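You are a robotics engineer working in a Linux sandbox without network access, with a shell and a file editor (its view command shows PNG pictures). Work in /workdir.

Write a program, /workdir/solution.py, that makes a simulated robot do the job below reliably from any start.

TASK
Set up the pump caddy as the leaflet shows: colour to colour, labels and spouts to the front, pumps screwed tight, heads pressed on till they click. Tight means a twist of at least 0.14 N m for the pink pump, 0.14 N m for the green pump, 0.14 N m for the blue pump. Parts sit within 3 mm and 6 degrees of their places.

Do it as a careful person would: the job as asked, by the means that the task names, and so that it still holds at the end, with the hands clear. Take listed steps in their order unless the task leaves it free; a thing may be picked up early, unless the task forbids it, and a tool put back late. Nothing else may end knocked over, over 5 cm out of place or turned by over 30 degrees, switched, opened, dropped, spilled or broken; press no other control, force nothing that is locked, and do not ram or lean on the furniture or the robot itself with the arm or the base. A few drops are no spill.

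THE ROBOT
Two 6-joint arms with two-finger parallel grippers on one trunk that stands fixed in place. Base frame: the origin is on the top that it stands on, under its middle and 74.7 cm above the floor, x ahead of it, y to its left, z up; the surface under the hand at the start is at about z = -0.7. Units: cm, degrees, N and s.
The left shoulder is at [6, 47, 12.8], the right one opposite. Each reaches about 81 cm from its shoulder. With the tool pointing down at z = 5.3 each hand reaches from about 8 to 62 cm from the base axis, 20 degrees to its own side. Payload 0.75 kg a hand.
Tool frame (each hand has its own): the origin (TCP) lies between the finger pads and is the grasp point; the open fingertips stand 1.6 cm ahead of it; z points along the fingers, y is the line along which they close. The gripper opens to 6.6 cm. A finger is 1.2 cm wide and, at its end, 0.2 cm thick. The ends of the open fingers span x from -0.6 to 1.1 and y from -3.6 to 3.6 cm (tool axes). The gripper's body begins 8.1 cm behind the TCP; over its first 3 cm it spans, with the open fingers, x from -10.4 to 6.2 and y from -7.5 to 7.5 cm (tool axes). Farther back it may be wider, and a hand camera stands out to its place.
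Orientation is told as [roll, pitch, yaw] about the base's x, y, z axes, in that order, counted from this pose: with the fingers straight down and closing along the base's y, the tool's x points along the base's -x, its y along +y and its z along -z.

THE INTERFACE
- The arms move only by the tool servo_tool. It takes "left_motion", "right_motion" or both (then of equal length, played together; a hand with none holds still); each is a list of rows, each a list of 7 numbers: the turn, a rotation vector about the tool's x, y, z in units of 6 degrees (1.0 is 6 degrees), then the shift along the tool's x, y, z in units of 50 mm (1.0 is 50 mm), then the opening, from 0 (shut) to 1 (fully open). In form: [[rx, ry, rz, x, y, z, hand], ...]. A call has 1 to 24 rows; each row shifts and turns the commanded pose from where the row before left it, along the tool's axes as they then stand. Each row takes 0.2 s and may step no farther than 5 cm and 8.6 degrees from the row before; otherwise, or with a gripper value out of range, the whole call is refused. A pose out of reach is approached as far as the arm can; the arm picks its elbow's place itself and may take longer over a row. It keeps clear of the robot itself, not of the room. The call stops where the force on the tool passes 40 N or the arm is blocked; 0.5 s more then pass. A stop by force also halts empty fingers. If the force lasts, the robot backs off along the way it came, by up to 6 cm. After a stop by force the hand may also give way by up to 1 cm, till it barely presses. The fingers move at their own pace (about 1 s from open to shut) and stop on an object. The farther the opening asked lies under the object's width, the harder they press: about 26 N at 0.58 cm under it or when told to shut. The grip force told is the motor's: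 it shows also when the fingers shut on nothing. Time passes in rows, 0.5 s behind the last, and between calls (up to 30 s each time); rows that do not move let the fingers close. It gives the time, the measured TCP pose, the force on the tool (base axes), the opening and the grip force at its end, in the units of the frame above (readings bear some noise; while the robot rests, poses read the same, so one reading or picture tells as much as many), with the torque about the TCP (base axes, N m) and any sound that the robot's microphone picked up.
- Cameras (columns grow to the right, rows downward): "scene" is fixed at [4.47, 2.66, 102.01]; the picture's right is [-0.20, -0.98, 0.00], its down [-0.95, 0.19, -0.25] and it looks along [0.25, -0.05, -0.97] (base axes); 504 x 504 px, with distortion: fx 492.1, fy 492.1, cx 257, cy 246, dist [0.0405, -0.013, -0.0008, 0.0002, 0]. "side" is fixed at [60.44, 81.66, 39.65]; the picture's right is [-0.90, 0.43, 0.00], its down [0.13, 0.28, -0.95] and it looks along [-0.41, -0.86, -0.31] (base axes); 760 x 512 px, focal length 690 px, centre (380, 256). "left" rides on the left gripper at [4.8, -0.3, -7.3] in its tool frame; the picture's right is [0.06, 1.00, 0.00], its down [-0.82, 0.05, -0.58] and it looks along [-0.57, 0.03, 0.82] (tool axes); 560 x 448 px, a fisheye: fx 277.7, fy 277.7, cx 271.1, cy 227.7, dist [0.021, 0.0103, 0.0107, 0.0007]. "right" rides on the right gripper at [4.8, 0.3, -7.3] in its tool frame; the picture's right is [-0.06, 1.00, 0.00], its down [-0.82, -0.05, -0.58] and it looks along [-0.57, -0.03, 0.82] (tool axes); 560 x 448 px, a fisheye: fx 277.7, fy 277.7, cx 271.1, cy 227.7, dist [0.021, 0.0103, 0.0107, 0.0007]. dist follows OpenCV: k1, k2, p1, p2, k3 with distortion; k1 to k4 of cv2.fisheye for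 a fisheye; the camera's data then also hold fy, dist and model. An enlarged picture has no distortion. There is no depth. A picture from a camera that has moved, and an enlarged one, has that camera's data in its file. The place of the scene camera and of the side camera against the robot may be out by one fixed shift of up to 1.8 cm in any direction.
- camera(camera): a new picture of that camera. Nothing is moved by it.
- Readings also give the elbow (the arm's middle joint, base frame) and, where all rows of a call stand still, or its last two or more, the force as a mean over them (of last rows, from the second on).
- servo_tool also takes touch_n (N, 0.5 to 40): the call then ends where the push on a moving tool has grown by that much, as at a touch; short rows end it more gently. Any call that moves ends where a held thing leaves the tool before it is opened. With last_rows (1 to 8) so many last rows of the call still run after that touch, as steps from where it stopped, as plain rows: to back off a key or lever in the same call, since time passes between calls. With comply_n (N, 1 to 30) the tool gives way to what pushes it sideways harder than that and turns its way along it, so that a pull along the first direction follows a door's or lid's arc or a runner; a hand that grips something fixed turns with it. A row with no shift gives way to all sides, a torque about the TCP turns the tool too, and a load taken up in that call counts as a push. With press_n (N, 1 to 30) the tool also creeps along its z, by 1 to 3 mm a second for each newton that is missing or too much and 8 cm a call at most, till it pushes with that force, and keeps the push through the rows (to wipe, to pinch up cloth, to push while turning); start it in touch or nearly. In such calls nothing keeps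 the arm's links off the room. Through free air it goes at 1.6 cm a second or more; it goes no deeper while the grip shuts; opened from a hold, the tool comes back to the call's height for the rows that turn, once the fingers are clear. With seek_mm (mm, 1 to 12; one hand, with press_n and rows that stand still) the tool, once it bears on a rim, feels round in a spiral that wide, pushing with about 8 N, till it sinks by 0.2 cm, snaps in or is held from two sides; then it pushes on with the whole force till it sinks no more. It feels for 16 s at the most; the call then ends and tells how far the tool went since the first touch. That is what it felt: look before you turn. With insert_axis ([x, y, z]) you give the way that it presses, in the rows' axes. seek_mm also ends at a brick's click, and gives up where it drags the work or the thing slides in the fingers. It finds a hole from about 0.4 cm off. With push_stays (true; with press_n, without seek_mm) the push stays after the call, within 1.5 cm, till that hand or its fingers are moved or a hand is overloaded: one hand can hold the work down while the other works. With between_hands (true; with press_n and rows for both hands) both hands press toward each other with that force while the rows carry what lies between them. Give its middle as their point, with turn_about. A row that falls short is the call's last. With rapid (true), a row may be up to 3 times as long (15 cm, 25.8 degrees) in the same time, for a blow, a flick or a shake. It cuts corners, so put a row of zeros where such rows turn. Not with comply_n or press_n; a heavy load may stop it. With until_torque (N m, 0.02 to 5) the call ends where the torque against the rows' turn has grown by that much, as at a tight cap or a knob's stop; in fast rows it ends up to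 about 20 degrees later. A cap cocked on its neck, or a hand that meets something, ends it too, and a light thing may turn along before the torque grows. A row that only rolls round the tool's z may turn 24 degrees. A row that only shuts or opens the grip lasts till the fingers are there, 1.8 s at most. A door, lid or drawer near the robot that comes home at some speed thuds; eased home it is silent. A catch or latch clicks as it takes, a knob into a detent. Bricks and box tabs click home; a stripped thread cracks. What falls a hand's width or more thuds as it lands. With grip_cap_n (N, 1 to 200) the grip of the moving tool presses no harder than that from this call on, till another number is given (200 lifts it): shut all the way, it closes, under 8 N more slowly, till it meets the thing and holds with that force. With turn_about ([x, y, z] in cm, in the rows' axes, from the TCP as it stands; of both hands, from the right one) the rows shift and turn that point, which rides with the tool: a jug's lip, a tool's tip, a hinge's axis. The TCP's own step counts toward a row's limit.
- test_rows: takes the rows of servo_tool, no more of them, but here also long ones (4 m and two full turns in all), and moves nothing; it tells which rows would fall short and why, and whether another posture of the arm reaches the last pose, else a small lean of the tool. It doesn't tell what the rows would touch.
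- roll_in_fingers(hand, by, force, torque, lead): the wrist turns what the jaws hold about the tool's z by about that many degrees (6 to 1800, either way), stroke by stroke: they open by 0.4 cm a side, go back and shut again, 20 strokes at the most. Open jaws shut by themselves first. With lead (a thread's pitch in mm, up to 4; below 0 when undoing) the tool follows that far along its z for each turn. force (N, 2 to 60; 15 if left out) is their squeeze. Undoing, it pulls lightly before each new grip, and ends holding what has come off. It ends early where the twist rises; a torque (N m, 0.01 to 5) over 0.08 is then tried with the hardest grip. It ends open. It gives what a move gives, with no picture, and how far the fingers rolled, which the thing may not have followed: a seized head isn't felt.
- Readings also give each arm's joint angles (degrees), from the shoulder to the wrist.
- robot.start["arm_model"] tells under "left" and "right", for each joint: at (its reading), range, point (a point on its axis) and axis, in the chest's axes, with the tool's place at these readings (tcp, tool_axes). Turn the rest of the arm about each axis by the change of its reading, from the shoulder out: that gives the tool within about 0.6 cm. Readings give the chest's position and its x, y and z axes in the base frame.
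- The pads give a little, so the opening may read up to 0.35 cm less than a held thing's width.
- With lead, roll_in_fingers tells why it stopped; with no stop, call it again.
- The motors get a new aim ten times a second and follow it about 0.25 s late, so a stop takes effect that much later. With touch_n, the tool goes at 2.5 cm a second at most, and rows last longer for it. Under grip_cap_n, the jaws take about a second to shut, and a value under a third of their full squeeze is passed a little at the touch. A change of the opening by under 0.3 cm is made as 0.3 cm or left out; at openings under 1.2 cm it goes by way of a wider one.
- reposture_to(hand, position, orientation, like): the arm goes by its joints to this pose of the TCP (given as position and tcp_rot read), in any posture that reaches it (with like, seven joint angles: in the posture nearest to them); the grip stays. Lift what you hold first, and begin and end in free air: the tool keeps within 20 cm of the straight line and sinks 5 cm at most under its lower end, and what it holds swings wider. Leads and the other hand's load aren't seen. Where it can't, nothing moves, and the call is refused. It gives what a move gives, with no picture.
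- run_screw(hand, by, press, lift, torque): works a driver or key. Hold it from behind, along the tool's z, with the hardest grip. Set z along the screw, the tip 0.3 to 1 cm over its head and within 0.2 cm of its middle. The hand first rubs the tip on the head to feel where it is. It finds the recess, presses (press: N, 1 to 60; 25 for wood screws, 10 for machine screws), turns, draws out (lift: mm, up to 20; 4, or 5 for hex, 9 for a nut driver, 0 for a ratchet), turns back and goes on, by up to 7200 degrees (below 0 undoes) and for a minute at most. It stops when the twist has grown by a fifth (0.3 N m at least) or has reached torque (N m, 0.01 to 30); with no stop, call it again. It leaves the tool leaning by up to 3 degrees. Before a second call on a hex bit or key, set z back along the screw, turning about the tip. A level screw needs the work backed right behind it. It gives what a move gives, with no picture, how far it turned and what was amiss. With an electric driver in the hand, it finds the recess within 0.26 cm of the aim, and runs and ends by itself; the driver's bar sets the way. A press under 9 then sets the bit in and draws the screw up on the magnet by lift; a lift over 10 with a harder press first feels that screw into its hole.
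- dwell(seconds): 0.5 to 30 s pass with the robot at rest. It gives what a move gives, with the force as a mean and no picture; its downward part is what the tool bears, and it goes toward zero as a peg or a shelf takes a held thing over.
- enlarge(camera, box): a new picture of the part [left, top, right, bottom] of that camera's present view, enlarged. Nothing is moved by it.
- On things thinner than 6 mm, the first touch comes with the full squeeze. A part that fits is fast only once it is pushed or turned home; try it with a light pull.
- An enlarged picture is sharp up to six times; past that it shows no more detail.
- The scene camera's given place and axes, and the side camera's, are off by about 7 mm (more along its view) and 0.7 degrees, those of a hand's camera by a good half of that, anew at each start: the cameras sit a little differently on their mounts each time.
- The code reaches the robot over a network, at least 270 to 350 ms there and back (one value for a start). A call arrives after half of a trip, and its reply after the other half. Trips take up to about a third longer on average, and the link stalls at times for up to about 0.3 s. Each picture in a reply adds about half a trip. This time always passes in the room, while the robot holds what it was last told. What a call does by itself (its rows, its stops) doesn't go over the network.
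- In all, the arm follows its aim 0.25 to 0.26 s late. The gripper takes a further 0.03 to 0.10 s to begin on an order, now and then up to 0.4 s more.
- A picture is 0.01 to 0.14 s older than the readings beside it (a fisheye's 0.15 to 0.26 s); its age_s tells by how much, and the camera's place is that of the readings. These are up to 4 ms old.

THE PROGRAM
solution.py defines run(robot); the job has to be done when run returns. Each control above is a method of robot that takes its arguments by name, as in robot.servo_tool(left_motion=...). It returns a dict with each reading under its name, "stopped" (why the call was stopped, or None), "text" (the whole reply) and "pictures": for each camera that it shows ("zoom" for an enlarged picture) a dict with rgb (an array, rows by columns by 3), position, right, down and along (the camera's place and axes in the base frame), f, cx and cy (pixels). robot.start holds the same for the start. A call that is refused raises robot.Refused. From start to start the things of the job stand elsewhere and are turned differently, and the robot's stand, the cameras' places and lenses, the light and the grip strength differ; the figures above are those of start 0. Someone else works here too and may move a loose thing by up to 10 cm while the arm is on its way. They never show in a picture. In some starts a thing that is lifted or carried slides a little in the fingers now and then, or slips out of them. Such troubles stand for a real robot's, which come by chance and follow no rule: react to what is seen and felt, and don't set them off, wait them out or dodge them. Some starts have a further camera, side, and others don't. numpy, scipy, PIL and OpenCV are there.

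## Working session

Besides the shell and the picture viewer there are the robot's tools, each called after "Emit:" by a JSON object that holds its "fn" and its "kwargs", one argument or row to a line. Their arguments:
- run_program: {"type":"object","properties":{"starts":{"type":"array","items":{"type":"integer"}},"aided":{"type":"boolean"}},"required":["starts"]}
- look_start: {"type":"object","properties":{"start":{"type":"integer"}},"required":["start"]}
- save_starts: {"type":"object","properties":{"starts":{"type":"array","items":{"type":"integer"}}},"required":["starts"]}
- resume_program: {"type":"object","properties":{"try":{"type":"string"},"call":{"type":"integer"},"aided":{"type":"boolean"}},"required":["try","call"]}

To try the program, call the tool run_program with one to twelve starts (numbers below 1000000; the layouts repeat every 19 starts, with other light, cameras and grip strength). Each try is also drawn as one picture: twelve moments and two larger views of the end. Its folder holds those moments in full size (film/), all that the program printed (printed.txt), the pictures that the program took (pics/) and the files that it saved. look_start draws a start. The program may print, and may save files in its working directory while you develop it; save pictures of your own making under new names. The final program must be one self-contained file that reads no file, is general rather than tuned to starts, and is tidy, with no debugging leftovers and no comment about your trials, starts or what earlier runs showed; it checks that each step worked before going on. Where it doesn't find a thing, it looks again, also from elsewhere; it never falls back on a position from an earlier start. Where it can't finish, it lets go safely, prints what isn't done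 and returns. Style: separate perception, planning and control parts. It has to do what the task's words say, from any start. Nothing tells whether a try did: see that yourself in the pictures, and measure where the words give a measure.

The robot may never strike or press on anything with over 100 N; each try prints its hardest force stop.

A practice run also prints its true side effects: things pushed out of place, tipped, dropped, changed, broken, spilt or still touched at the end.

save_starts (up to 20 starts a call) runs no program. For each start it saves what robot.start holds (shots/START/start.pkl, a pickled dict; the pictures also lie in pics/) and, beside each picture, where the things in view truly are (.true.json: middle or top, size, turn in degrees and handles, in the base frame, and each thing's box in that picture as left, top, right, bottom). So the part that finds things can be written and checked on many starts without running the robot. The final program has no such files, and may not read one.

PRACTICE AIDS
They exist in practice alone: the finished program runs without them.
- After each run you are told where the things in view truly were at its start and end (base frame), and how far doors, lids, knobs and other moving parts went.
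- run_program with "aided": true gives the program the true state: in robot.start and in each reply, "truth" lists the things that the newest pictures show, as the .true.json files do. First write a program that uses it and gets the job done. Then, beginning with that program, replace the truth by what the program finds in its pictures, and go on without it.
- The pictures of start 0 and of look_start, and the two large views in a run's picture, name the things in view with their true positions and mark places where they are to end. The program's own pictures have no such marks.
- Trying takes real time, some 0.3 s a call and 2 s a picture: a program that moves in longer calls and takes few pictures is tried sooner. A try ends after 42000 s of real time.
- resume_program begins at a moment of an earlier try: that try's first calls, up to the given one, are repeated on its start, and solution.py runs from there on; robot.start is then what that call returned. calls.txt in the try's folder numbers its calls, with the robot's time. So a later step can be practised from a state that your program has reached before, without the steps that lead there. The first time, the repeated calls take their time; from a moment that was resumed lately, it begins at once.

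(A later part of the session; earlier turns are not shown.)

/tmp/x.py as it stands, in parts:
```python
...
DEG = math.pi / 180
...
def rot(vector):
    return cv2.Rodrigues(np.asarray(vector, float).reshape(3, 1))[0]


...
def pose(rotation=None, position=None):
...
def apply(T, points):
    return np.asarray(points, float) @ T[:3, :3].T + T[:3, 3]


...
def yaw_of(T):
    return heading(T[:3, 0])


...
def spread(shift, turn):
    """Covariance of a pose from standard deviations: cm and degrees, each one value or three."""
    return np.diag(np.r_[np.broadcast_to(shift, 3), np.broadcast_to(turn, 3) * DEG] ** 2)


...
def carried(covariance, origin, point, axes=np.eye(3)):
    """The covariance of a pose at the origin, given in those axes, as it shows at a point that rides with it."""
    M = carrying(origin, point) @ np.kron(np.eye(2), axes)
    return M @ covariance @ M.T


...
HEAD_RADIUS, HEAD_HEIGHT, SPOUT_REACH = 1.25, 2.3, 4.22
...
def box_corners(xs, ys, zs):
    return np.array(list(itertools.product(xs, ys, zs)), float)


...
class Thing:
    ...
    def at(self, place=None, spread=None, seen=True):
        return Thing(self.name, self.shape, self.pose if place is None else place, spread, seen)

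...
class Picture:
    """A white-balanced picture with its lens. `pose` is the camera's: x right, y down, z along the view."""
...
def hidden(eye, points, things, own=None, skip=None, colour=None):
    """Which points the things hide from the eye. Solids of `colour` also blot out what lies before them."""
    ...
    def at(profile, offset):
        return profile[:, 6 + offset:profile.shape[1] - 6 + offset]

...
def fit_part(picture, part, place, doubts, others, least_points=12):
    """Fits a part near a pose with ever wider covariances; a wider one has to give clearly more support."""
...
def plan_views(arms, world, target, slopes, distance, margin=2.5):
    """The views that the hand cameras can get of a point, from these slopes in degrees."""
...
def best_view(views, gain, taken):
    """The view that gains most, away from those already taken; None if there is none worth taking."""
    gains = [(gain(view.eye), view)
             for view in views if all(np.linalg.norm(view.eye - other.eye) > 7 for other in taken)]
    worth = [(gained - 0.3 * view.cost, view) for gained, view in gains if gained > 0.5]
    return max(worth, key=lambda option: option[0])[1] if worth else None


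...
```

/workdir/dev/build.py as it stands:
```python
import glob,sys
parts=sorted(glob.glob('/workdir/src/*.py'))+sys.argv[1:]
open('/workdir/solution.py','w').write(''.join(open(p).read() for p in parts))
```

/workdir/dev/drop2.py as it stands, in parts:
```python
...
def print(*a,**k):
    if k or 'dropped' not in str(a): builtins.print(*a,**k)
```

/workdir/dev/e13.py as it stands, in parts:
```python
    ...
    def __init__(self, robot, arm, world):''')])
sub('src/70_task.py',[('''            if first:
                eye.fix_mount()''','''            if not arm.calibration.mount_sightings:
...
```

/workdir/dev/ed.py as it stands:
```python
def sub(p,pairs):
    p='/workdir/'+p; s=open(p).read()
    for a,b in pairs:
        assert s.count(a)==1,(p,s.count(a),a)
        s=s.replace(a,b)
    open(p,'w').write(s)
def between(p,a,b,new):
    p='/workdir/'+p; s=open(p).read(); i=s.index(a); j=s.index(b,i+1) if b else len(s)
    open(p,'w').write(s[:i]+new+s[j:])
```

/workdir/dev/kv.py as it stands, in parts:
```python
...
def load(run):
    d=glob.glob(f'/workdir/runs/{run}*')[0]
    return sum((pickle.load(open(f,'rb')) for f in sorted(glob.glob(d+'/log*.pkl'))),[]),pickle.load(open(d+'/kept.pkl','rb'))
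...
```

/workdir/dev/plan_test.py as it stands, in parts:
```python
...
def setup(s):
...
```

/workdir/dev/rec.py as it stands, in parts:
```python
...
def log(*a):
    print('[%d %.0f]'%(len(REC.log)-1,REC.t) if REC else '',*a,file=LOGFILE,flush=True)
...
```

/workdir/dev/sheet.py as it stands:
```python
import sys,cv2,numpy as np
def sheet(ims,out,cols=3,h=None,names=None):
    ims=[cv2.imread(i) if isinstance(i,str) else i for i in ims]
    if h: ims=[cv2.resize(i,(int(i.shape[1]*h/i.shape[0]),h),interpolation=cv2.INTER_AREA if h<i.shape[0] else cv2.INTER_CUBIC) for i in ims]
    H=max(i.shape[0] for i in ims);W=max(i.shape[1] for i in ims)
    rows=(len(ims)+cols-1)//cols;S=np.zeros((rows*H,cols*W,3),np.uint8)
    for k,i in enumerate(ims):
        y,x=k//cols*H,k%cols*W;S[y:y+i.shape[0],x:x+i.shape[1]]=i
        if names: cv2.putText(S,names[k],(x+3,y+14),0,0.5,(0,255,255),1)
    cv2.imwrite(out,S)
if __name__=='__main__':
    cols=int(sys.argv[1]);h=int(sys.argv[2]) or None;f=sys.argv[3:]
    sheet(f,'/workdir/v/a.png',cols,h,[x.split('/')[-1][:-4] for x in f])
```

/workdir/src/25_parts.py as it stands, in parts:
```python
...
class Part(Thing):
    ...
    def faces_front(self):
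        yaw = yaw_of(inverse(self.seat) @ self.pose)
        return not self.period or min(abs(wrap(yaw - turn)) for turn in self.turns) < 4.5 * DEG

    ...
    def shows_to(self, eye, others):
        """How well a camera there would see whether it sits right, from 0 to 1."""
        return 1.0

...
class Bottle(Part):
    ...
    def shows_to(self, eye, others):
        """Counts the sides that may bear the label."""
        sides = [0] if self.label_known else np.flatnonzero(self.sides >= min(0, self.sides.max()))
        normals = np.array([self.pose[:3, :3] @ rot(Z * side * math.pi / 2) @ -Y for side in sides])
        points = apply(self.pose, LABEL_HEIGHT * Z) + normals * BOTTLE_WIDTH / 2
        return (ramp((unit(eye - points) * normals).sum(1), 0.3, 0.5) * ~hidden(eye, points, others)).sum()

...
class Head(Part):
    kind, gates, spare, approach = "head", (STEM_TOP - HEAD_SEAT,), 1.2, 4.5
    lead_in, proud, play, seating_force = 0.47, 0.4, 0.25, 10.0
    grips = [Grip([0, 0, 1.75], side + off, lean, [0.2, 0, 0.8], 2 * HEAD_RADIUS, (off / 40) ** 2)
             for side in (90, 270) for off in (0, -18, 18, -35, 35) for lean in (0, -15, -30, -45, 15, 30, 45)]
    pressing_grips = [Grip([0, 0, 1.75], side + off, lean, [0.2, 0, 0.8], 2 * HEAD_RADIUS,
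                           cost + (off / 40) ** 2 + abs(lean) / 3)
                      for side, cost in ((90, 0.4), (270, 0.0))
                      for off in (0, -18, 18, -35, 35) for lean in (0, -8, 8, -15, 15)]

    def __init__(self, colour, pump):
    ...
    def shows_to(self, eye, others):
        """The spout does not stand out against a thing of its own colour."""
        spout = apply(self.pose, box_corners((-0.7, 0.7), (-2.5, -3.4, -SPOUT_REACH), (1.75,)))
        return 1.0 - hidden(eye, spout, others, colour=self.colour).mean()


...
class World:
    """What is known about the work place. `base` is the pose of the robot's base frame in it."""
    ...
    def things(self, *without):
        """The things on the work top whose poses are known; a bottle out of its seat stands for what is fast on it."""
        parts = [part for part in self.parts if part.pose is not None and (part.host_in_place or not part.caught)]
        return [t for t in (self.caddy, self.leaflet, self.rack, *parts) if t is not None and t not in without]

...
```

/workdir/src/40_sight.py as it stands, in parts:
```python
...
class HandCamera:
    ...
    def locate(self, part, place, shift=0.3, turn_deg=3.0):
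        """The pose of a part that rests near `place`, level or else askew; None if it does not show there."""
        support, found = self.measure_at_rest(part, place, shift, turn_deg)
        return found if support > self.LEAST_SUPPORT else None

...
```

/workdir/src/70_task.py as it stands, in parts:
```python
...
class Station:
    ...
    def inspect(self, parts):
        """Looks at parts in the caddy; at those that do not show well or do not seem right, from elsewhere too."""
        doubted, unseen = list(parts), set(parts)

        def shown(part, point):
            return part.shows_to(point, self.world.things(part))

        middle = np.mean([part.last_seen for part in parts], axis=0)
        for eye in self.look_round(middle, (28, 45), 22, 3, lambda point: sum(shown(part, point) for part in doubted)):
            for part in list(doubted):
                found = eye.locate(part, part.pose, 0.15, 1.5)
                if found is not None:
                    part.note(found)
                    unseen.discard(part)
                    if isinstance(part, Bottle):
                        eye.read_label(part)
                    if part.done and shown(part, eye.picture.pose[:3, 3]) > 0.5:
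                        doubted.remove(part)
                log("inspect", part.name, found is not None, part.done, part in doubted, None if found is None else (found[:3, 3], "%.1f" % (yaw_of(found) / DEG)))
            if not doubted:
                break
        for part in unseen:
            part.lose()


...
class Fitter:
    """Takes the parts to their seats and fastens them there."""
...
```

```bash
cd /workdir/dev; cat kv.py; python3 kv.py 029_start433 2 672 0 544 547 2>&1 | tail -3; sed -n 95,291p ../src/30_vision.py
```

```text
# usage: kv.py RUN cols height crop(0/1) call[,call..]|name  -> v/a.png
from dv import *
def load(run):
    d=glob.glob(f'/workdir/runs/{run}*')[0]
    return sum((pickle.load(open(f,'rb')) for f in sorted(glob.glob(d+'/log*.pkl'))),[]),pickle.load(open(d+'/kept.pkl','rb'))
def pic(L,e):
    data=list(L[e['call']][2]['pictures'].values())[0]; p=Picture(data,e['white']); p.pose=e['pose']; return p
def overlay(L,es,k=2,crop=False,marks=True):
    p=pic(L,es[-1]); im=cv2.resize(bgr(p),None,fx=k,fy=k,interpolation=cv2.INTER_CUBIC)
    for e in es if marks else ():
        for x,y,m,s in e['marks']: cv2.circle(im,(int((x+.5)*k*16-8),int((y+.5)*k*16-8)),8*k,(0,255,0) if abs(m)<1.3 and s>.25 else (0,0,255) if s>.25 else (255,0,255),-1,cv2.LINE_AA,4)
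    m=es[-1]['marks']
    if crop and len(m):
        c=(m[:,:2].min(0)+m[:,:2].max(0))/2*k; r=int((np.ptp(m[:,:2],axis=0).max()/2+15)*k); x,y=c.astype(int)
        im=cv2.copyMakeBorder(im,r,r,r,r,0)[y:y+2*r,x:x+2*r]
    return im
if __name__=='__main__':
    run,cols,h,crop,sel=sys.argv[1:6]; L,K=load(run)
    if sel[0].isdigit(): calls=[int(c) for c in sel.split(',')]
    else: calls=sorted({e['call'] for e in K if sel in e['things'][0][0]})
    ims=[]; calls=[max(k for k in range(c+1) if L[k][2].get('pictures')) for c in calls]
    for c in calls:
        es=[e for e in K if e['call']==c]
        ims.append(overlay(L,es,3 if int(crop) else 2,int(crop)) if es else np.ascontiguousarray(list(L[c][2]['pictures'].values())[0]['rgb'][...,::-1]))
    sheet(ims,'/workdir/v/a.png',int(cols),int(h),[str(c) for c in calls])

    def shows(self, pixels, margin=3.0):
        inside = np.all((pixels > margin) & (pixels < self.size - 1 - margin), axis=-1)
        if self.fisheye:
            inside &= np.linalg.norm((pixels - self.centre) / self.f, axis=-1) < 1.06
        return inside

    @staticmethod
    def sample(layer, pixels):
        pixels = np.atleast_2d(pixels).astype(np.float32)
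        grid = pixels if pixels.ndim == 3 else pixels[:, None]
        values = cv2.remap(layer, grid, None, cv2.INTER_LINEAR, borderMode=cv2.BORDER_REPLICATE)
        return values if pixels.ndim == 3 else values[:, 0]


# ======================================================================================
# Perception: fitting models to the edges in a picture
# ======================================================================================

def hidden(eye, points, things, own=None, skip=None, colour=None):
    """Which points the things hide from the eye. Solids of `colour` also blot out what lies before them."""
    result, rays = np.zeros(len(points), bool), points - eye
    lengths = np.linalg.norm(rays, axis=1)
    for thing in things:
        local_eye, local_rays = apply(inverse(thing.pose), eye), rays @ thing.pose[:3, :3]
        for solid in thing.shape.solids:
            if solid is skip and thing is own:
                continue
            to_middle = solid.middle - local_eye
            near = np.linalg.norm(np.cross(local_rays, to_middle), axis=1) < (solid.radius + 0.3) * lengths
            near &= ~result
            if near.any():
                enter, leave = solid.crossing(local_eye, local_rays[near], -0.03 if thing is own else 0.12)
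                end = np.inf if colour in COLOURS and solid.edge == colour else 1 - 0.3 / lengths[near]
                result[near] = (enter < leave) & (leave > 0) & (enter < end)
    return result


def expected_edges(picture, thing, things, spacing):
    """Points on the thing's visible edges, about `spacing` pixels apart.

    Gives the points in the thing's frame, the edges' outward normals in the picture, their looks and weights.
    """
    eye = picture.pose[:3, 3]
    local_eye = apply(inverse(thing.pose), eye)
    lines = [(s.outline(local_eye), s, s) for s in thing.shape.solids if s.edge]
    lines += [(m.points, m, None) for m in thing.shape.marks if unit(local_eye - m.middle) @ m.normal > 0.15]
    found = []
    for line, source, solid in lines:
        line = np.vstack([line, line[:1]])
        corners = picture.project(apply(thing.pose, line))
        run = np.r_[0, np.cumsum(np.minimum(np.linalg.norm(np.diff(corners, axis=0), axis=1), 600) + 1e-6)]
        stops = np.linspace(0, run[-1], int(np.clip(run[-1] / spacing, 12, 160)), endpoint=False) + spacing / 3
        points, before, after = (np.stack([np.interp((stops + d) % run[-1], run, line[:, k]) for k in range(3)], -1)
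                                 for d in (0, -1.0, 1.0))
        world = apply(thing.pose, points)
        pixels = picture.project(world)
        along = unit(picture.project(apply(thing.pose, after)) - picture.project(apply(thing.pose, before)))
        normals = along[:, ::-1] * [1, -1]
        inward = picture.project(apply(thing.pose, points + 0.02 * (source.middle - points))) - pixels
        normals *= -source.way * np.sign((normals * inward).sum(1))[:, None]
        keep = picture.shows(pixels, 5)
        if keep.any():
            keep[keep] = ~hidden(eye, world[keep], things, thing, solid, source.edge if solid else None)
        if keep.any():
            found.append((points[keep], normals[keep], source.edge, source.weight))
    return found


def find_edges(picture, pixels, normals, look, reach):
    """Searches across each expected edge. Gives how far off the edge lies (pixels) and how sure that is."""
    steps = np.arange(-math.ceil(reach) - 3.5, math.ceil(reach) + 3.51, 0.5)
    grid = pixels[:, None] + steps[None, :, None] * normals[:, None]
    side = normals[:, None, ::-1] * [1, -1]
    rgb = sum(picture.sample(picture.rgb, grid + k * side) for k in (-1, 0, 1)) / 3

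    def at(profile, offset):
        return profile[:, 6 + offset:profile.shape[1] - 6 + offset]

    def flanks(profile):
        return sum(at(profile, -k) for k in (3, 4, 5, 6)) / 4, sum(at(profile, k) for k in (3, 4, 5, 6)) / 4

    slope = np.linalg.norm(at(rgb, 2) + at(rgb, 1) - at(rgb, -1) - at(rgb, -2), axis=-1) / 2
    inner, outer = flanks(rgb.mean(-1))
    plain = ramp(slope / (inner + outer + 0.1), 0.03, 0.12)
    if picture.fisheye:
        plain *= ramp(outer, 0.15, 0.25)
    if look in COLOURS:
        fits = ramp(np.subtract(*flanks(picture.sample(picture.mask(look), grid))), 0.3, 0.8) * ramp(slope, 0.01, 0.05)
    elif look == "any":
        fits = plain
    else:
        fits = ramp((inner - outer) / (inner + outer + 0.1) * (1 if look == "light" else -1), 0.015, 0.08)
        if picture.fisheye and look != "dark":  # the lighter side is no part of the black hand
            fits *= ramp(np.maximum(inner, outer), 0.2, 0.3)
    if reach < 3 and look not in ("dark", "black"):
        fits = np.maximum(fits, 0.5 * plain)  # gloss and shade can spoil an edge's look
    peak = (slope[:, 1:-1] >= slope[:, :-2]) & (slope[:, 1:-1] > slope[:, 2:])
    places = steps[7:-7]
    merit = peak * (fits * np.sqrt(slope))[:, 1:-1] * np.exp(-0.7 * (places / reach) ** 2)
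    rows, best = np.arange(len(pixels)), merit.argmax(1)
    left, middle, right = (slope[rows, best + k] for k in range(3))
    offsets = places[best] + 0.25 * (left - right) / np.minimum(left - 2 * middle + right, -1e-9)
    sure = np.where(merit[rows, best] > 0, fits[rows, best + 1], 0.0)
    return np.where(sure > 0, offsets, 0.0), sure


class Fit:
    """Adjusts the camera's pose and the poses of the uncertain things until their edges lie on the picture's.

    `camera_spread` is the covariance of the camera's pose, None if that is fixed; `riders` move with the
    camera and only hide things.
    Afterwards `poses`, `spreads`, `expected` (how many of a thing's edge points should show), `count` (how many
    were met), `support` (their share) and `met` (which) hold the outcome by the things' names. The camera's
    spread is under "camera".
    """

    EDGE_NOISE = 1.0  # pixels; generous, since neighbouring samples err alike
    LEAST_REACH = 2.2

    def __init__(self, picture, things, camera_spread=None, riders=(), spacing=5.0):
        self.picture, self.spacing = picture, spacing
        self.riders = [t.at(seen=False) for t in riders]
        self.things = [t.at(t.pose, t.spread, t.seen) for t in things] + self.riders
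        self.free = [("camera", picture, camera_spread)] if camera_spread is not None else []
        self.free += [(t.name, t, t.spread) for t in self.things if t.spread is not None]
        self.priors = [owner.pose for _, owner, _ in self.free]
        self.slots = {name: slice(6 * k, 6 * k + 6) for k, (name, _, _) in enumerate(self.free)}
        self.weight = self.prior_weight = np.linalg.inv(block_diag(*[covariance for _, _, covariance in self.free]))
        self.match(self.LEAST_REACH)
        widest = np.clip(2.5 * self.blur(), 4.0, 60.0)
        for reach in np.geomspace(widest, self.LEAST_REACH, 2 + int(math.log(widest / self.LEAST_REACH, 1.7))):
            self.match(reach)
            for share in (0.6, 0.35, 0.25):
                self.adjust(max(share * reach, 0.6))
        self.report()

    def match(self, reach):
        self.matches = []
        for thing in self.things:
            edges = expected_edges(self.picture, thing, self.things, self.spacing) if thing.seen else []
            for points, normals, look, weight in edges:
                pixels = self.picture.project(apply(thing.pose, points))
                offsets, sure = find_edges(self.picture, pixels, normals, look, reach)
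                self.matches.append((thing, points, normals, (pixels * normals).sum(1) + offsets, sure, weight))

    def misses(self, thing, points, normals, targets):
        return targets - (self.picture.project(apply(thing.pose, points)) * normals).sum(1)

    def rates(self, thing, points, normals):
        """How far each edge point moves across its edge for each unknown."""
        world = apply(thing.pose, points)
        stepped = world[None] + np.vstack([np.zeros(3), 1e-3 * np.eye(3)])[:, None]
        across = (self.picture.project(stepped) * normals).sum(-1)
        gradient = (across[1:] - across[0]).T / 1e-3
        J = np.zeros((len(points), len(self.weight)))
        if "camera" in self.slots:
            J[:, self.slots["camera"]] = -np.c_[gradient, np.cross(world - self.picture.pose[:3, 3], gradient)]
        if thing.name in self.slots:
            J[:, self.slots[thing.name]] = np.c_[gradient, np.cross(world - thing.pose[:3, 3], gradient)]
        return J

    def blur(self):
        """How many pixels the edges may lie from where they are expected."""
        if not self.matches:
            return 0.0
        J = np.vstack([self.rates(*match[:3]) for match in self.matches])
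        return math.sqrt((J @ np.linalg.inv(self.prior_weight) * J).sum(1).mean())

    def adjust(self, tolerance):
        weight = self.prior_weight.copy()
        pull = weight @ np.concatenate([twist_between(owner.pose, prior)
                                        for (_, owner, _), prior in zip(self.free, self.priors)])
        for thing, points, normals, targets, sure, trust in self.matches:
            J, miss = self.rates(thing, points, normals), self.misses(thing, points, normals, targets)
            w = sure * trust / (1 + (miss / tolerance) ** 2) ** 2 / max(self.EDGE_NOISE, tolerance) ** 2
            weight += J.T @ (J * w[:, None])
            pull += J.T @ (miss * w)
        step, camera = np.linalg.solve(weight, pull), self.picture.pose
        for name, owner, _ in self.free:
            owner.pose = nudged(owner.pose, step[self.slots[name]])
        for rider in self.riders:
            rider.pose = self.picture.pose @ inverse(camera) @ rider.pose
        self.weight = weight

    def report(self):
        covariance = np.linalg.inv(self.weight)
        self.spreads = {name: covariance[s, s] for name, s in self.slots.items()}
        self.poses = {t.name: t.pose for t in self.things}
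        self.count, self.expected = (dict.fromkeys(self.poses, 0.0) for _ in range(2))
        self.met = dict.fromkeys(self.poses, np.zeros((0, 3)))
        for thing, points, normals, targets, sure, trust in self.matches:
            good = (abs(self.misses(thing, points, normals, targets)) < 1.3) & (sure > 0.25)
            self.met[thing.name] = np.vstack([self.met[thing.name], points[good]])
            self.count[thing.name] += trust * good.sum()
            self.expected[thing.name] += trust * len(good)
        self.support = {name: count / max(self.expected[name], 1.0) for name, count in self.count.items()}
```

```bash
cd /workdir/dev; python3 kv.py 029_start433 2 640 0 544,547 2>&1 | tail -3; cp ../v/a.png ../v/b.png;  python3 kv.py 029_start433 4 330 1 529,542,544,547; grep -n "def fit_part" -A32 ../src/*.py | cut -d- -f3- ; grep -n "def resting_spread" -A14 ../src/*.py | cut -d- -f3-;  grep -n "def plan_views" -A48 ../src/*.py | cut -d- -f3-
```

```text
../src/40_sight.py:18:def fit_part(picture, part, place, doubts, others, least_points=12):
    """Fits a part near a pose with ever wider covariances; a wider one has to give clearly more support."""
    best, best_worth = None, -math.inf
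    for handicap, doubt in zip(itertools.count(0, 0.08), doubts):
        if best_worth > 0.93 - handicap:
            break
        things = [part.at(place, doubt)] + [other.at(seen=False) for other in others if other.name != part.name]
        fit = Fit(picture, things, spacing=4.0)
        support = fit.support[part.name] if fit.count[part.name] > least_points else 0.0
        log("measure", part.name, "sup %.2f n %d" % (support, fit.count[part.name]), fmt(twist_between(place, fit.poses[part.name])), "at", fit.poses[part.name][:3, 3])
        found = fit.poses[part.name]
        if not part.turn_told_by(fit.met[part.name]):
            found = found @ pose(rot(Z * yaw_of(inverse(found) @ place)))
        if support - handicap > best_worth:
            best, best_worth = Match(support, found), support - handicap
            kept = fit  # DEV
    keep_picture(picture, kept)
    return best


def side_colours(picture, bottle, things):
    """For each side of a bottle, from the front round to the right: +1 a label, -1 plain, 0 not seen."""
    eye, verdicts = picture.pose[:3, 3], np.zeros(4)
    patch = np.array([[x, -BOTTLE_WIDTH / 2, LABEL_HEIGHT + z]
                      for x in np.linspace(-1.2, 1.2, 5) for z in np.linspace(-1.4, 1.4, 6)])
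    for k in range(4):
        side = bottle.pose @ pose(rot(Z * k * math.pi / 2))
        points = apply(side, patch)
        pixels = picture.project(points)
        shown = picture.shows(pixels) & (unit(eye - points) @ -side[:3, 1] > 0.3)
        if shown.any():
            shown[shown] = ~hidden(eye, points[shown], things)
        if shown.sum() >= 8 and np.sqrt(np.linalg.eigvalsh(np.cov(pixels[shown].T))[0]) > 1.5:
../src/40_sight.py:7:def resting_spread(part, place, shift, turn_deg):
    """The covariance of a part's pose as it rests on something."""
    tilt = 0.3 if tilt_of(place) < 25 * DEG else 2.0
    return carried(spread([shift, shift, 0.15], [tilt, tilt, turn_deg]), apply(place, part.middle), place[:3, 3])


def loose_spread(part, place, shift, turn_deg):
    """The covariance of the pose of a part that may lie in any way."""
    return carried(spread(shift, turn_deg), apply(place, part.middle), place[:3, 3])


def fit_part(picture, part, place, doubts, others, least_points=12):
    """Fits a part near a pose with ever wider covariances; a wider one has to give clearly more support."""
    best, best_worth = None, -math.inf
    for handicap, doubt in zip(itertools.count(0, 0.08), doubts):
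../src/50_planning.py:286:def plan_views(arms, world, target, slopes, distance, margin=2.5):
    """The views that the hand cameras can get of a point, from these slopes in degrees."""
    space, views = Space(world.obstacles()), []
    for arm, azimuth, slope in itertools.product(arms, np.arange(0, 360, 20) * DEG, slopes):
        tool = aimed_view(arm, target, azimuth, slope * DEG, distance)
        q = arm.solve(tool)
        if strain(q) < math.inf and arm_clearance(arm, space, q, FULL_OPENING) > margin:
            views.append(View(strain(q) + 0.6 * is_parked(arm), arm, q, apply(tool, arm.calibration.mount[:3, 3])))
    return views


def best_view(views, gain, taken):
    """The view that gains most, away from those already taken; None if there is none worth taking."""
    gains = [(gain(view.eye), view)
             for view in views if all(np.linalg.norm(view.eye - other.eye) > 7 for other in taken)]
    worth = [(gained - 0.3 * view.cost, view) for gained, view in gains if gained > 0.5]
    return max(worth, key=lambda option: option[0])[1] if worth else None
```

View /workdir/v/b.png

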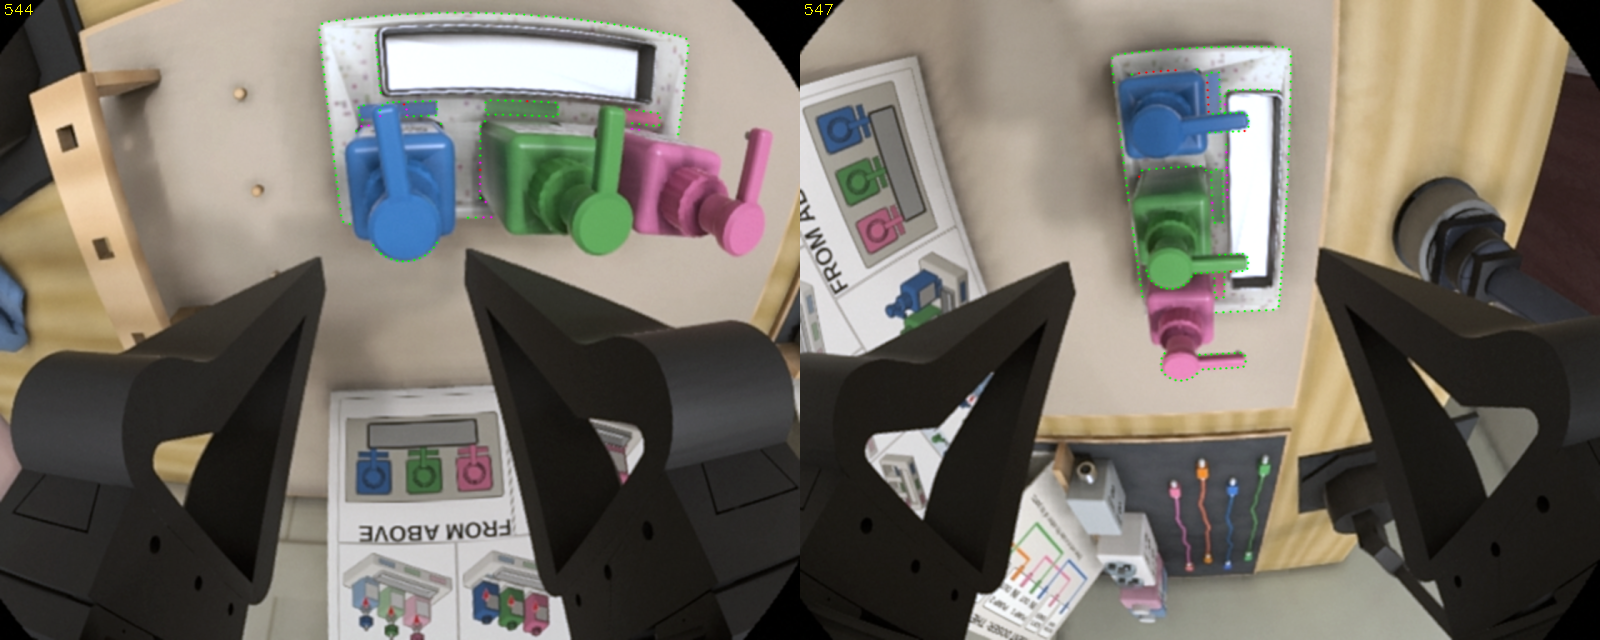

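View /workdir/v/a.png

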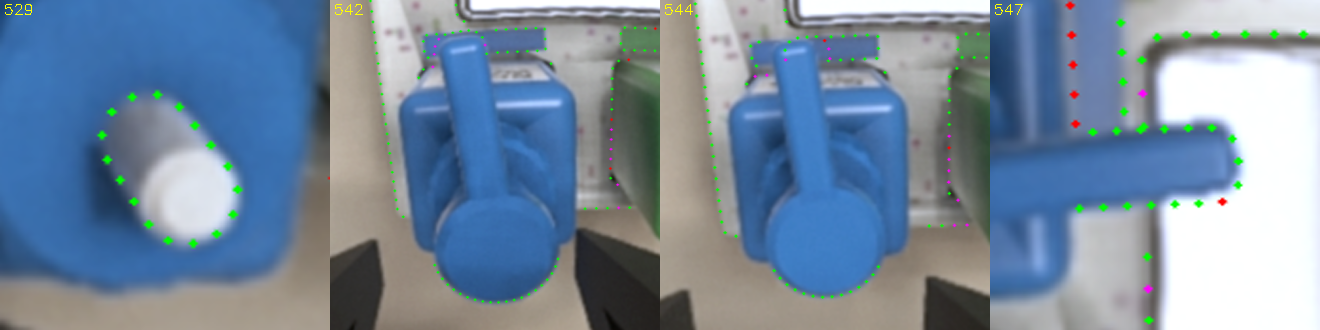

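```bash
cd /workdir; sed -n 30,60p src/25_parts.py; cd dev; cat pinch.py; cat > t51.py <<'E'
from kv import *
import dv
out=[]
for d in sorted(glob.glob('/workdir/runs/0*_start*')):
    run=d.split('/')[-1]
    if run[:3] not in sys.argv[1].split(','): continue
    K=pickle.load(open(d+'/kept.pkl','rb')); fs=sorted(glob.glob(d+'/log*.pkl'))
    L=sum((pickle.load(open(f,'rb')) for f in fs),[])
    last=K[-1]['call']
    for e in [e for e in K if e['call']==last and 'head' in e['things'][0][0]]:
        data=list(L[last][2]['pictures'].values())[0]
        out.append((run,data,e))
pickle.dump(out,open('/tmp/heads.pkl','wb')); print(len(out))
E
python3 t51.py 024,026,029,030; python3 - <<'E'
import pickle
o=pickle.load(open('/tmp/heads.pkl','rb'))
e=o[0][2]; print([t[0] for t in e['things']]); print(e['priors'][0][0], e['priors'][0][2].diagonal()**.5)
E
```

```text
        self.tool, self.point = pose(R, point - R @ pad), np.asarray(point, float)
        self.lean, self.width = lean_deg, width
        self.pinch = width < 0.5  # on a wall so thin that the opening does not tell whether it is held
        self.cost = cost + (lean_deg / 35) ** 2 * (1.0 if lean_deg < 0 else 1.5)


class Part(Thing):
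    """One of the things to be put together. `pose` is None until it has been found."""

    kind = None
    FULL_TURN = 2 * math.pi
    period = FULL_TURN  # turned about its own axis by this, its outline is the same; 0 if round
    turns = (0.0,)  # turns about its own axis that make no difference to the job
    ups = (Z,)  # which of its own directions mostly point up when it lies loose
    flanks = ()  # which ones may point up when it is laid down on the way to being set upright
    mass = 0.02  # kg
    spare = 1.6  # how much wider than the part the fingers open to take it
    approach = 5.0  # the straight stretch along the fingers before a grip and after letting go
    gates = ()  # the heights over its seat at which it has to find its way into an opening, the highest first
    lead_in = 0.65  # how far it is lowered past a gate to tell that it is in
    proud = 0.0  # how high over its seat it stands until it is screwed or pressed home
    clings = False  # whether it is apt to stay on a finger that has let go of it
    play = 0.12  # how far from where its seat is thought to be it can sit
    seating_force = 6.0  # N
    grips = ()

    def __init__(self, colour, shape, seat, host):
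        super().__init__(f"{colour} {self.kind}" if colour else self.kind, shape, None)
        self.colour = colour
        self.own_seat, self.host = seat, host  # its place in the frame of the thing that takes it
        self.guest = None  # the part that it takes in turn

_gp_init=GripPlanner.__init__
def _pinch_init(self,arms,world,part):
    if part.kind=='trough' and AGAIN['trough']:
        for g in part.grips:
            if g.pinch and g.cost>3: g.cost-=6.5
    _gp_init(self,arms,world,part)
GripPlanner.__init__=_pinch_init
126
['pink head', 'caddy', 'leaflet', 'rack', 'trough', 'pink bottle', 'green bottle', 'blue bottle', 'pink pump', 'green pump', 'blue pump', 'green head', 'blue head', 'fingers']
pink head [0.15806665 0.15587708 0.16188503 0.00586836 0.00580755 0.02630215]
```

```bash
cd /workdir/dev; cat > t52.py <<'E'
from dv import *
o=pickle.load(open('/tmp/heads.pkl','rb'))
W=World(('pink','green','blue'),np.eye(4))
byname={t.name:t for t in list(W.parts)+[W.caddy]}
res=[]
for run,data,e in o:
    p=Picture(data,e['white']); p.pose=e['pose']
    head=byname[e['things'][0][0]]; poses={n:ps for n,ps,_ in e['things']}
    others=[byname[n].at(ps,seen=False) for n,ps,_ in e['things'][1:] if n in byname]
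    prior=e['priors'][0][1]
    doubts=[spread([k*0.08+.04,k*0.08+.04,.15],[.3,.3,k*3]) for k in (1,3)]
    s,f=fit_part(p,head,prior,doubts,others)
    eye=p.pose[:3,3]
    disc=apply(f,np.array([[1.5*math.cos(a),1.5*math.sin(a),1.85] for a in np.linspace(0,math.pi,5)]))
    head.pose=f
    res.append((run,head.name,yaw_of(poses[head.name])/DEG,yaw_of(f)/DEG,s,1-hidden(eye,disc,others,colour=head.colour).mean(),head.shows_to(eye,others),f[0,3]))
a=np.array([r[2:] for r in res]); print(a[:,0].std(),a[:,1].std(),np.histogram(a[:,3],np.arange(0,1.3,.2)-.1)[0])
for r in res:
    if abs(r[3])>1.6 or abs(r[2])>1.6 or r[4]<.6: print(r[0],r[1],np.round(r[2:],2))
E
python3 t52.py | grep -v measure
```

```text
0.6488932026960132 0.9479430537955614 [  4  27   1  41  42  11]
024_start214 blue head [ 1.68  1.91  1.00  0.60  1.00  7.13]
024_start218 green head [ 2.04  2.42  1.00  0.60  1.00  0.00]
026_start394 pink head [ 0.90  2.68  0.97  1.00  1.00 -7.17]
026_start394 green head [ 1.62  3.15  0.94  0.80  1.00 -0.05]
026_start394 blue head [ 2.01  2.22  1.00  0.60  1.00  7.06]
026_start400 green head [ 1.76  1.92  0.93  0.60  1.00  0.01]
029_start428 green head [ 1.49  1.61  1.00  0.60  1.00 -0.02]
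029_start432 blue head [ 2.53  3.01  0.97  0.60  1.00  7.17]
029_start433 blue head [ 0.67  3.30  1.00  0.20  1.00  7.26]
029_start435 green head [ 1.17  2.07  0.92  0.80  1.00  0.05]
029_start435 blue head [ 1.41  1.64  1.00  0.60  1.00  7.21]
030_start427 green head [ 1.04  1.82  1.00  0.60  1.00  0.01]
```

```bash
cd /workdir/dev && python3 - <<'E'
from ed import sub
sub('src/25_parts.py',[('''        """The spout does not stand out against a thing of its own colour."""
        spout = apply(self.pose, box_corners((-0.7, 0.7), (-2.5, -3.4, -SPOUT_REACH), (1.75,)))
        return 1.0 - hidden(eye, spout, others, colour=self.colour).mean()
''','''        """Its turn shows by both of its ends, and they do not stand out against a thing of their own colour."""
        spout = box_corners((-0.7, 0.7), (-2.5, -3.4, -SPOUT_REACH), (1.75,))
        rim = np.array([rot(Z * angle) @ [1.5, 0, 1.85] for angle in np.linspace(0, math.pi, 5)])
        return 1.0 - max(hidden(eye, apply(self.pose, end), others, colour=self.colour).mean() for end in (spout, rim))
'''),
("    seating_force = 6.0  # N\n","    turn_allowed = 4.5 * DEG  # how far from the front it may seem to be turned\n    seating_force = 6.0  # N\n"),
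("for turn in self.turns) < 4.5 * DEG","for turn in self.turns) < self.turn_allowed"),
("    lead_in, proud, play, seating_force = 0.47, 0.4, 0.25, 10.0","    lead_in, proud, play, turn_allowed, seating_force = 0.47, 0.4, 0.25, 3.5 * DEG, 10.0")])
sub('src/40_sight.py',[('''    return carried(spread([shift, shift, 0.15], [tilt, tilt, turn_deg]), apply(place, part.middle), place[:3, 3])
''','''    pivot = place[:3, 3] if part.seated else apply(place, part.middle)
    return carried(spread([shift, shift, 0.15], [tilt, tilt, turn_deg]), pivot, place[:3, 3])
''')])
sub('src/70_task.py',[("eye.locate(part, part.pose, 0.15, 1.5)","eye.locate(part, part.pose, 0.13, 2.5)")])
E
cat route_test.py | head -40; cat > askew.py <<'E'

_over=Fitter.over
ASKEW={'pink head':7,'blue head':-8}
_insert=Fitter.insert
def _ins(self,arm,end):
    a=ASKEW.pop(arm.held.name,0)
    if a:
        log('ASKEW',arm.held.name,a)
        Fitter.over=staticmethod(lambda arm,end,h:_over(arm,end@pose(rot(Z*a*DEG)),h))
        lg=Fitter.let_go
        def let_go(self,arm):
            arm.hold=arm.hold@pose(rot(-Z*a*DEG)); lg(self,arm)
        Fitter.let_go=let_go
    try: _insert(self,arm,end)
    finally:
        Fitter.over=staticmethod(_over)
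        if a: Fitter.let_go=lg
Fitter.insert=_ins
E
```

```text
from plan_test import *
def go(W,arms,arm,goal,txt):
    if goal is None: txt.append('!IK'); return
    for o in arms:
        if o is not arm and abs(o.q-PARKED).max()>8: go1(W,o,PARKED,txt)
    go1(W,arm,goal,txt)
def go1(W,arm,goal,txt):
    t=time.time()
    try:
        r=plan_route(arm,W,goal); txt.append(str(len(r))+('^%.0f'%max(apply(arm.tool_at(q)@arm.hold,arm.held.shape.vertices)[:,2].min() for q in r) if arm.held else '') if time.time()-t<2 else '%d(%.0fs)'%(len(r),time.time()-t))
    except TypeError: txt.append('!ROUTE')
    arm.q=goal.copy()
for s in map(int,sys.argv[1:]):
    W,arms=setup(s); out=[]; t0=time.time()
    for p in [W.trough,*W.bottles[::-1],*W.pumps,*W.heads]:
        if p.pose is None: p.pose=p.seat; p.seated=True; continue
        txt=[p.name[0]+p.kind[0]+':']
        for k in range(4):
            p.label_known=p.upright
            try: leg=GripPlanner(arms,W,p).plan({})
            except Trouble as t: txt.append('FAIL'); break
            a=leg.arm; txt.append('%s%d/%.1f%s['%(a.side[0].upper(),leg.grip.lean,leg.cost,'' if leg.final else '>'))
            a.width=opening_for(p,leg.grip); T=leg.start@leg.grip.tool
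            go(W,arms,a,a.solve(backed(T,p.approach)),txt)
            a.held,a.hold,a.width=p,inverse(leg.grip.tool),leg.grip.width; a.q=a.solve(shifted(T,Z*p.lift(leg.start)))
            T=leg.end@leg.grip.tool
            go(W,arms,a,a.solve(shifted(T,Z*p.lift(leg.end))),txt)
            a.held=None; a.width=opening_for(p,leg.grip); a.q=a.solve(backed(T,p.approach)); p.pose=leg.end; txt.append(']')
            if leg.final: break
        p.pose=p.seat; p.seated=True; out.append(''.join(txt))
    print(s,' '.join(out),'%.0fs'%(time.time()-t0),flush=True)
```

```bash
cd /workdir/dev && cat > t53.py <<'E'
import sys; A=sys.argv[1:]; sys.argv=sys.argv[:1]
from plan_test import *
for s in map(int,A):
    W,arms=setup(s)
    for p in [W.trough,*W.bottles,*W.pumps,*W.heads]: p.pose=p.seat; p.seated=True; p.last_seen=apply(p.pose,p.middle)
    shown=lambda p,pt: p.shows_to(pt,W.things(p))
    doubted=list(W.heads); taken=[]; mid=np.mean([p.last_seen for p in W.heads],axis=0); txt=[]
    V=plan_views(arms,W,mid,(28,45),22)
    while doubted and len(taken)<3:
        v=best_view(V,lambda pt:sum(shown(p,pt) for p in doubted),taken)
        if v is None: break
        taken.append(v); txt.append((v.arm.side,v.eye.round().tolist(),[round(float(shown(p,v.eye)),1) for p in W.heads]))
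        doubted=[p for p in doubted if shown(p,v.eye)<=.5]
    print(s,len(V),txt,len(doubted))
E
python3 t53.py $(seq 0 18) 2>&1 | tail -20; cd ..; python3 dev/build.py dev/rec.py dev/askew.py
```

```text
0 25 [('right', [15.0, -4.0, 29.0], [1.0, 0.8, 0.7])] 0
1 28 [('right', [15.0, -4.0, 29.0], [1.0, 0.8, 0.7])] 0
2 26 [('right', [15.0, -4.0, 29.0], [1.0, 0.8, 0.7])] 0
3 27 [('left', [-15.0, -4.0, 29.0], [0.7, 0.8, 1.0])] 0
4 25 [('left', [-15.0, -4.0, 29.0], [0.7, 0.8, 1.0])] 0
5 22 [('right', [15.0, -4.0, 29.0], [1.0, 0.8, 0.7])] 0
6 27 [('right', [15.0, -4.0, 29.0], [1.0, 0.8, 0.7])] 0
7 28 [('right', [15.0, -4.0, 29.0], [1.0, 0.8, 0.7])] 0
8 31 [('right', [15.0, -4.0, 29.0], [1.0, 0.8, 0.7])] 0
9 27 [('right', [15.0, -4.0, 29.0], [1.0, 0.8, 0.7])] 0
10 34 [('right', [15.0, -4.0, 29.0], [1.0, 0.8, 0.7])] 0
11 26 [('left', [-15.0, -4.0, 29.0], [0.7, 0.8, 1.0])] 0
12 27 [('right', [15.0, -4.0, 29.0], [1.0, 0.8, 0.7])] 0
13 31 [('right', [15.0, -4.0, 29.0], [1.0, 0.8, 0.7])] 0
14 29 [('right', [15.0, -4.0, 29.0], [1.0, 0.8, 0.7])] 0
15 32 [('right', [15.0, -4.0, 29.0], [1.0, 0.8, 0.7])] 0
16 30 [('right', [15.0, -4.0, 29.0], [1.0, 0.8, 0.7])] 0
17 26 [('left', [-15.0, -4.0, 29.0], [0.7, 0.8, 1.0])] 0
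18 32 [('right', [15.0, -4.0, 29.0], [1.0, 0.8, 0.7])] 0
```

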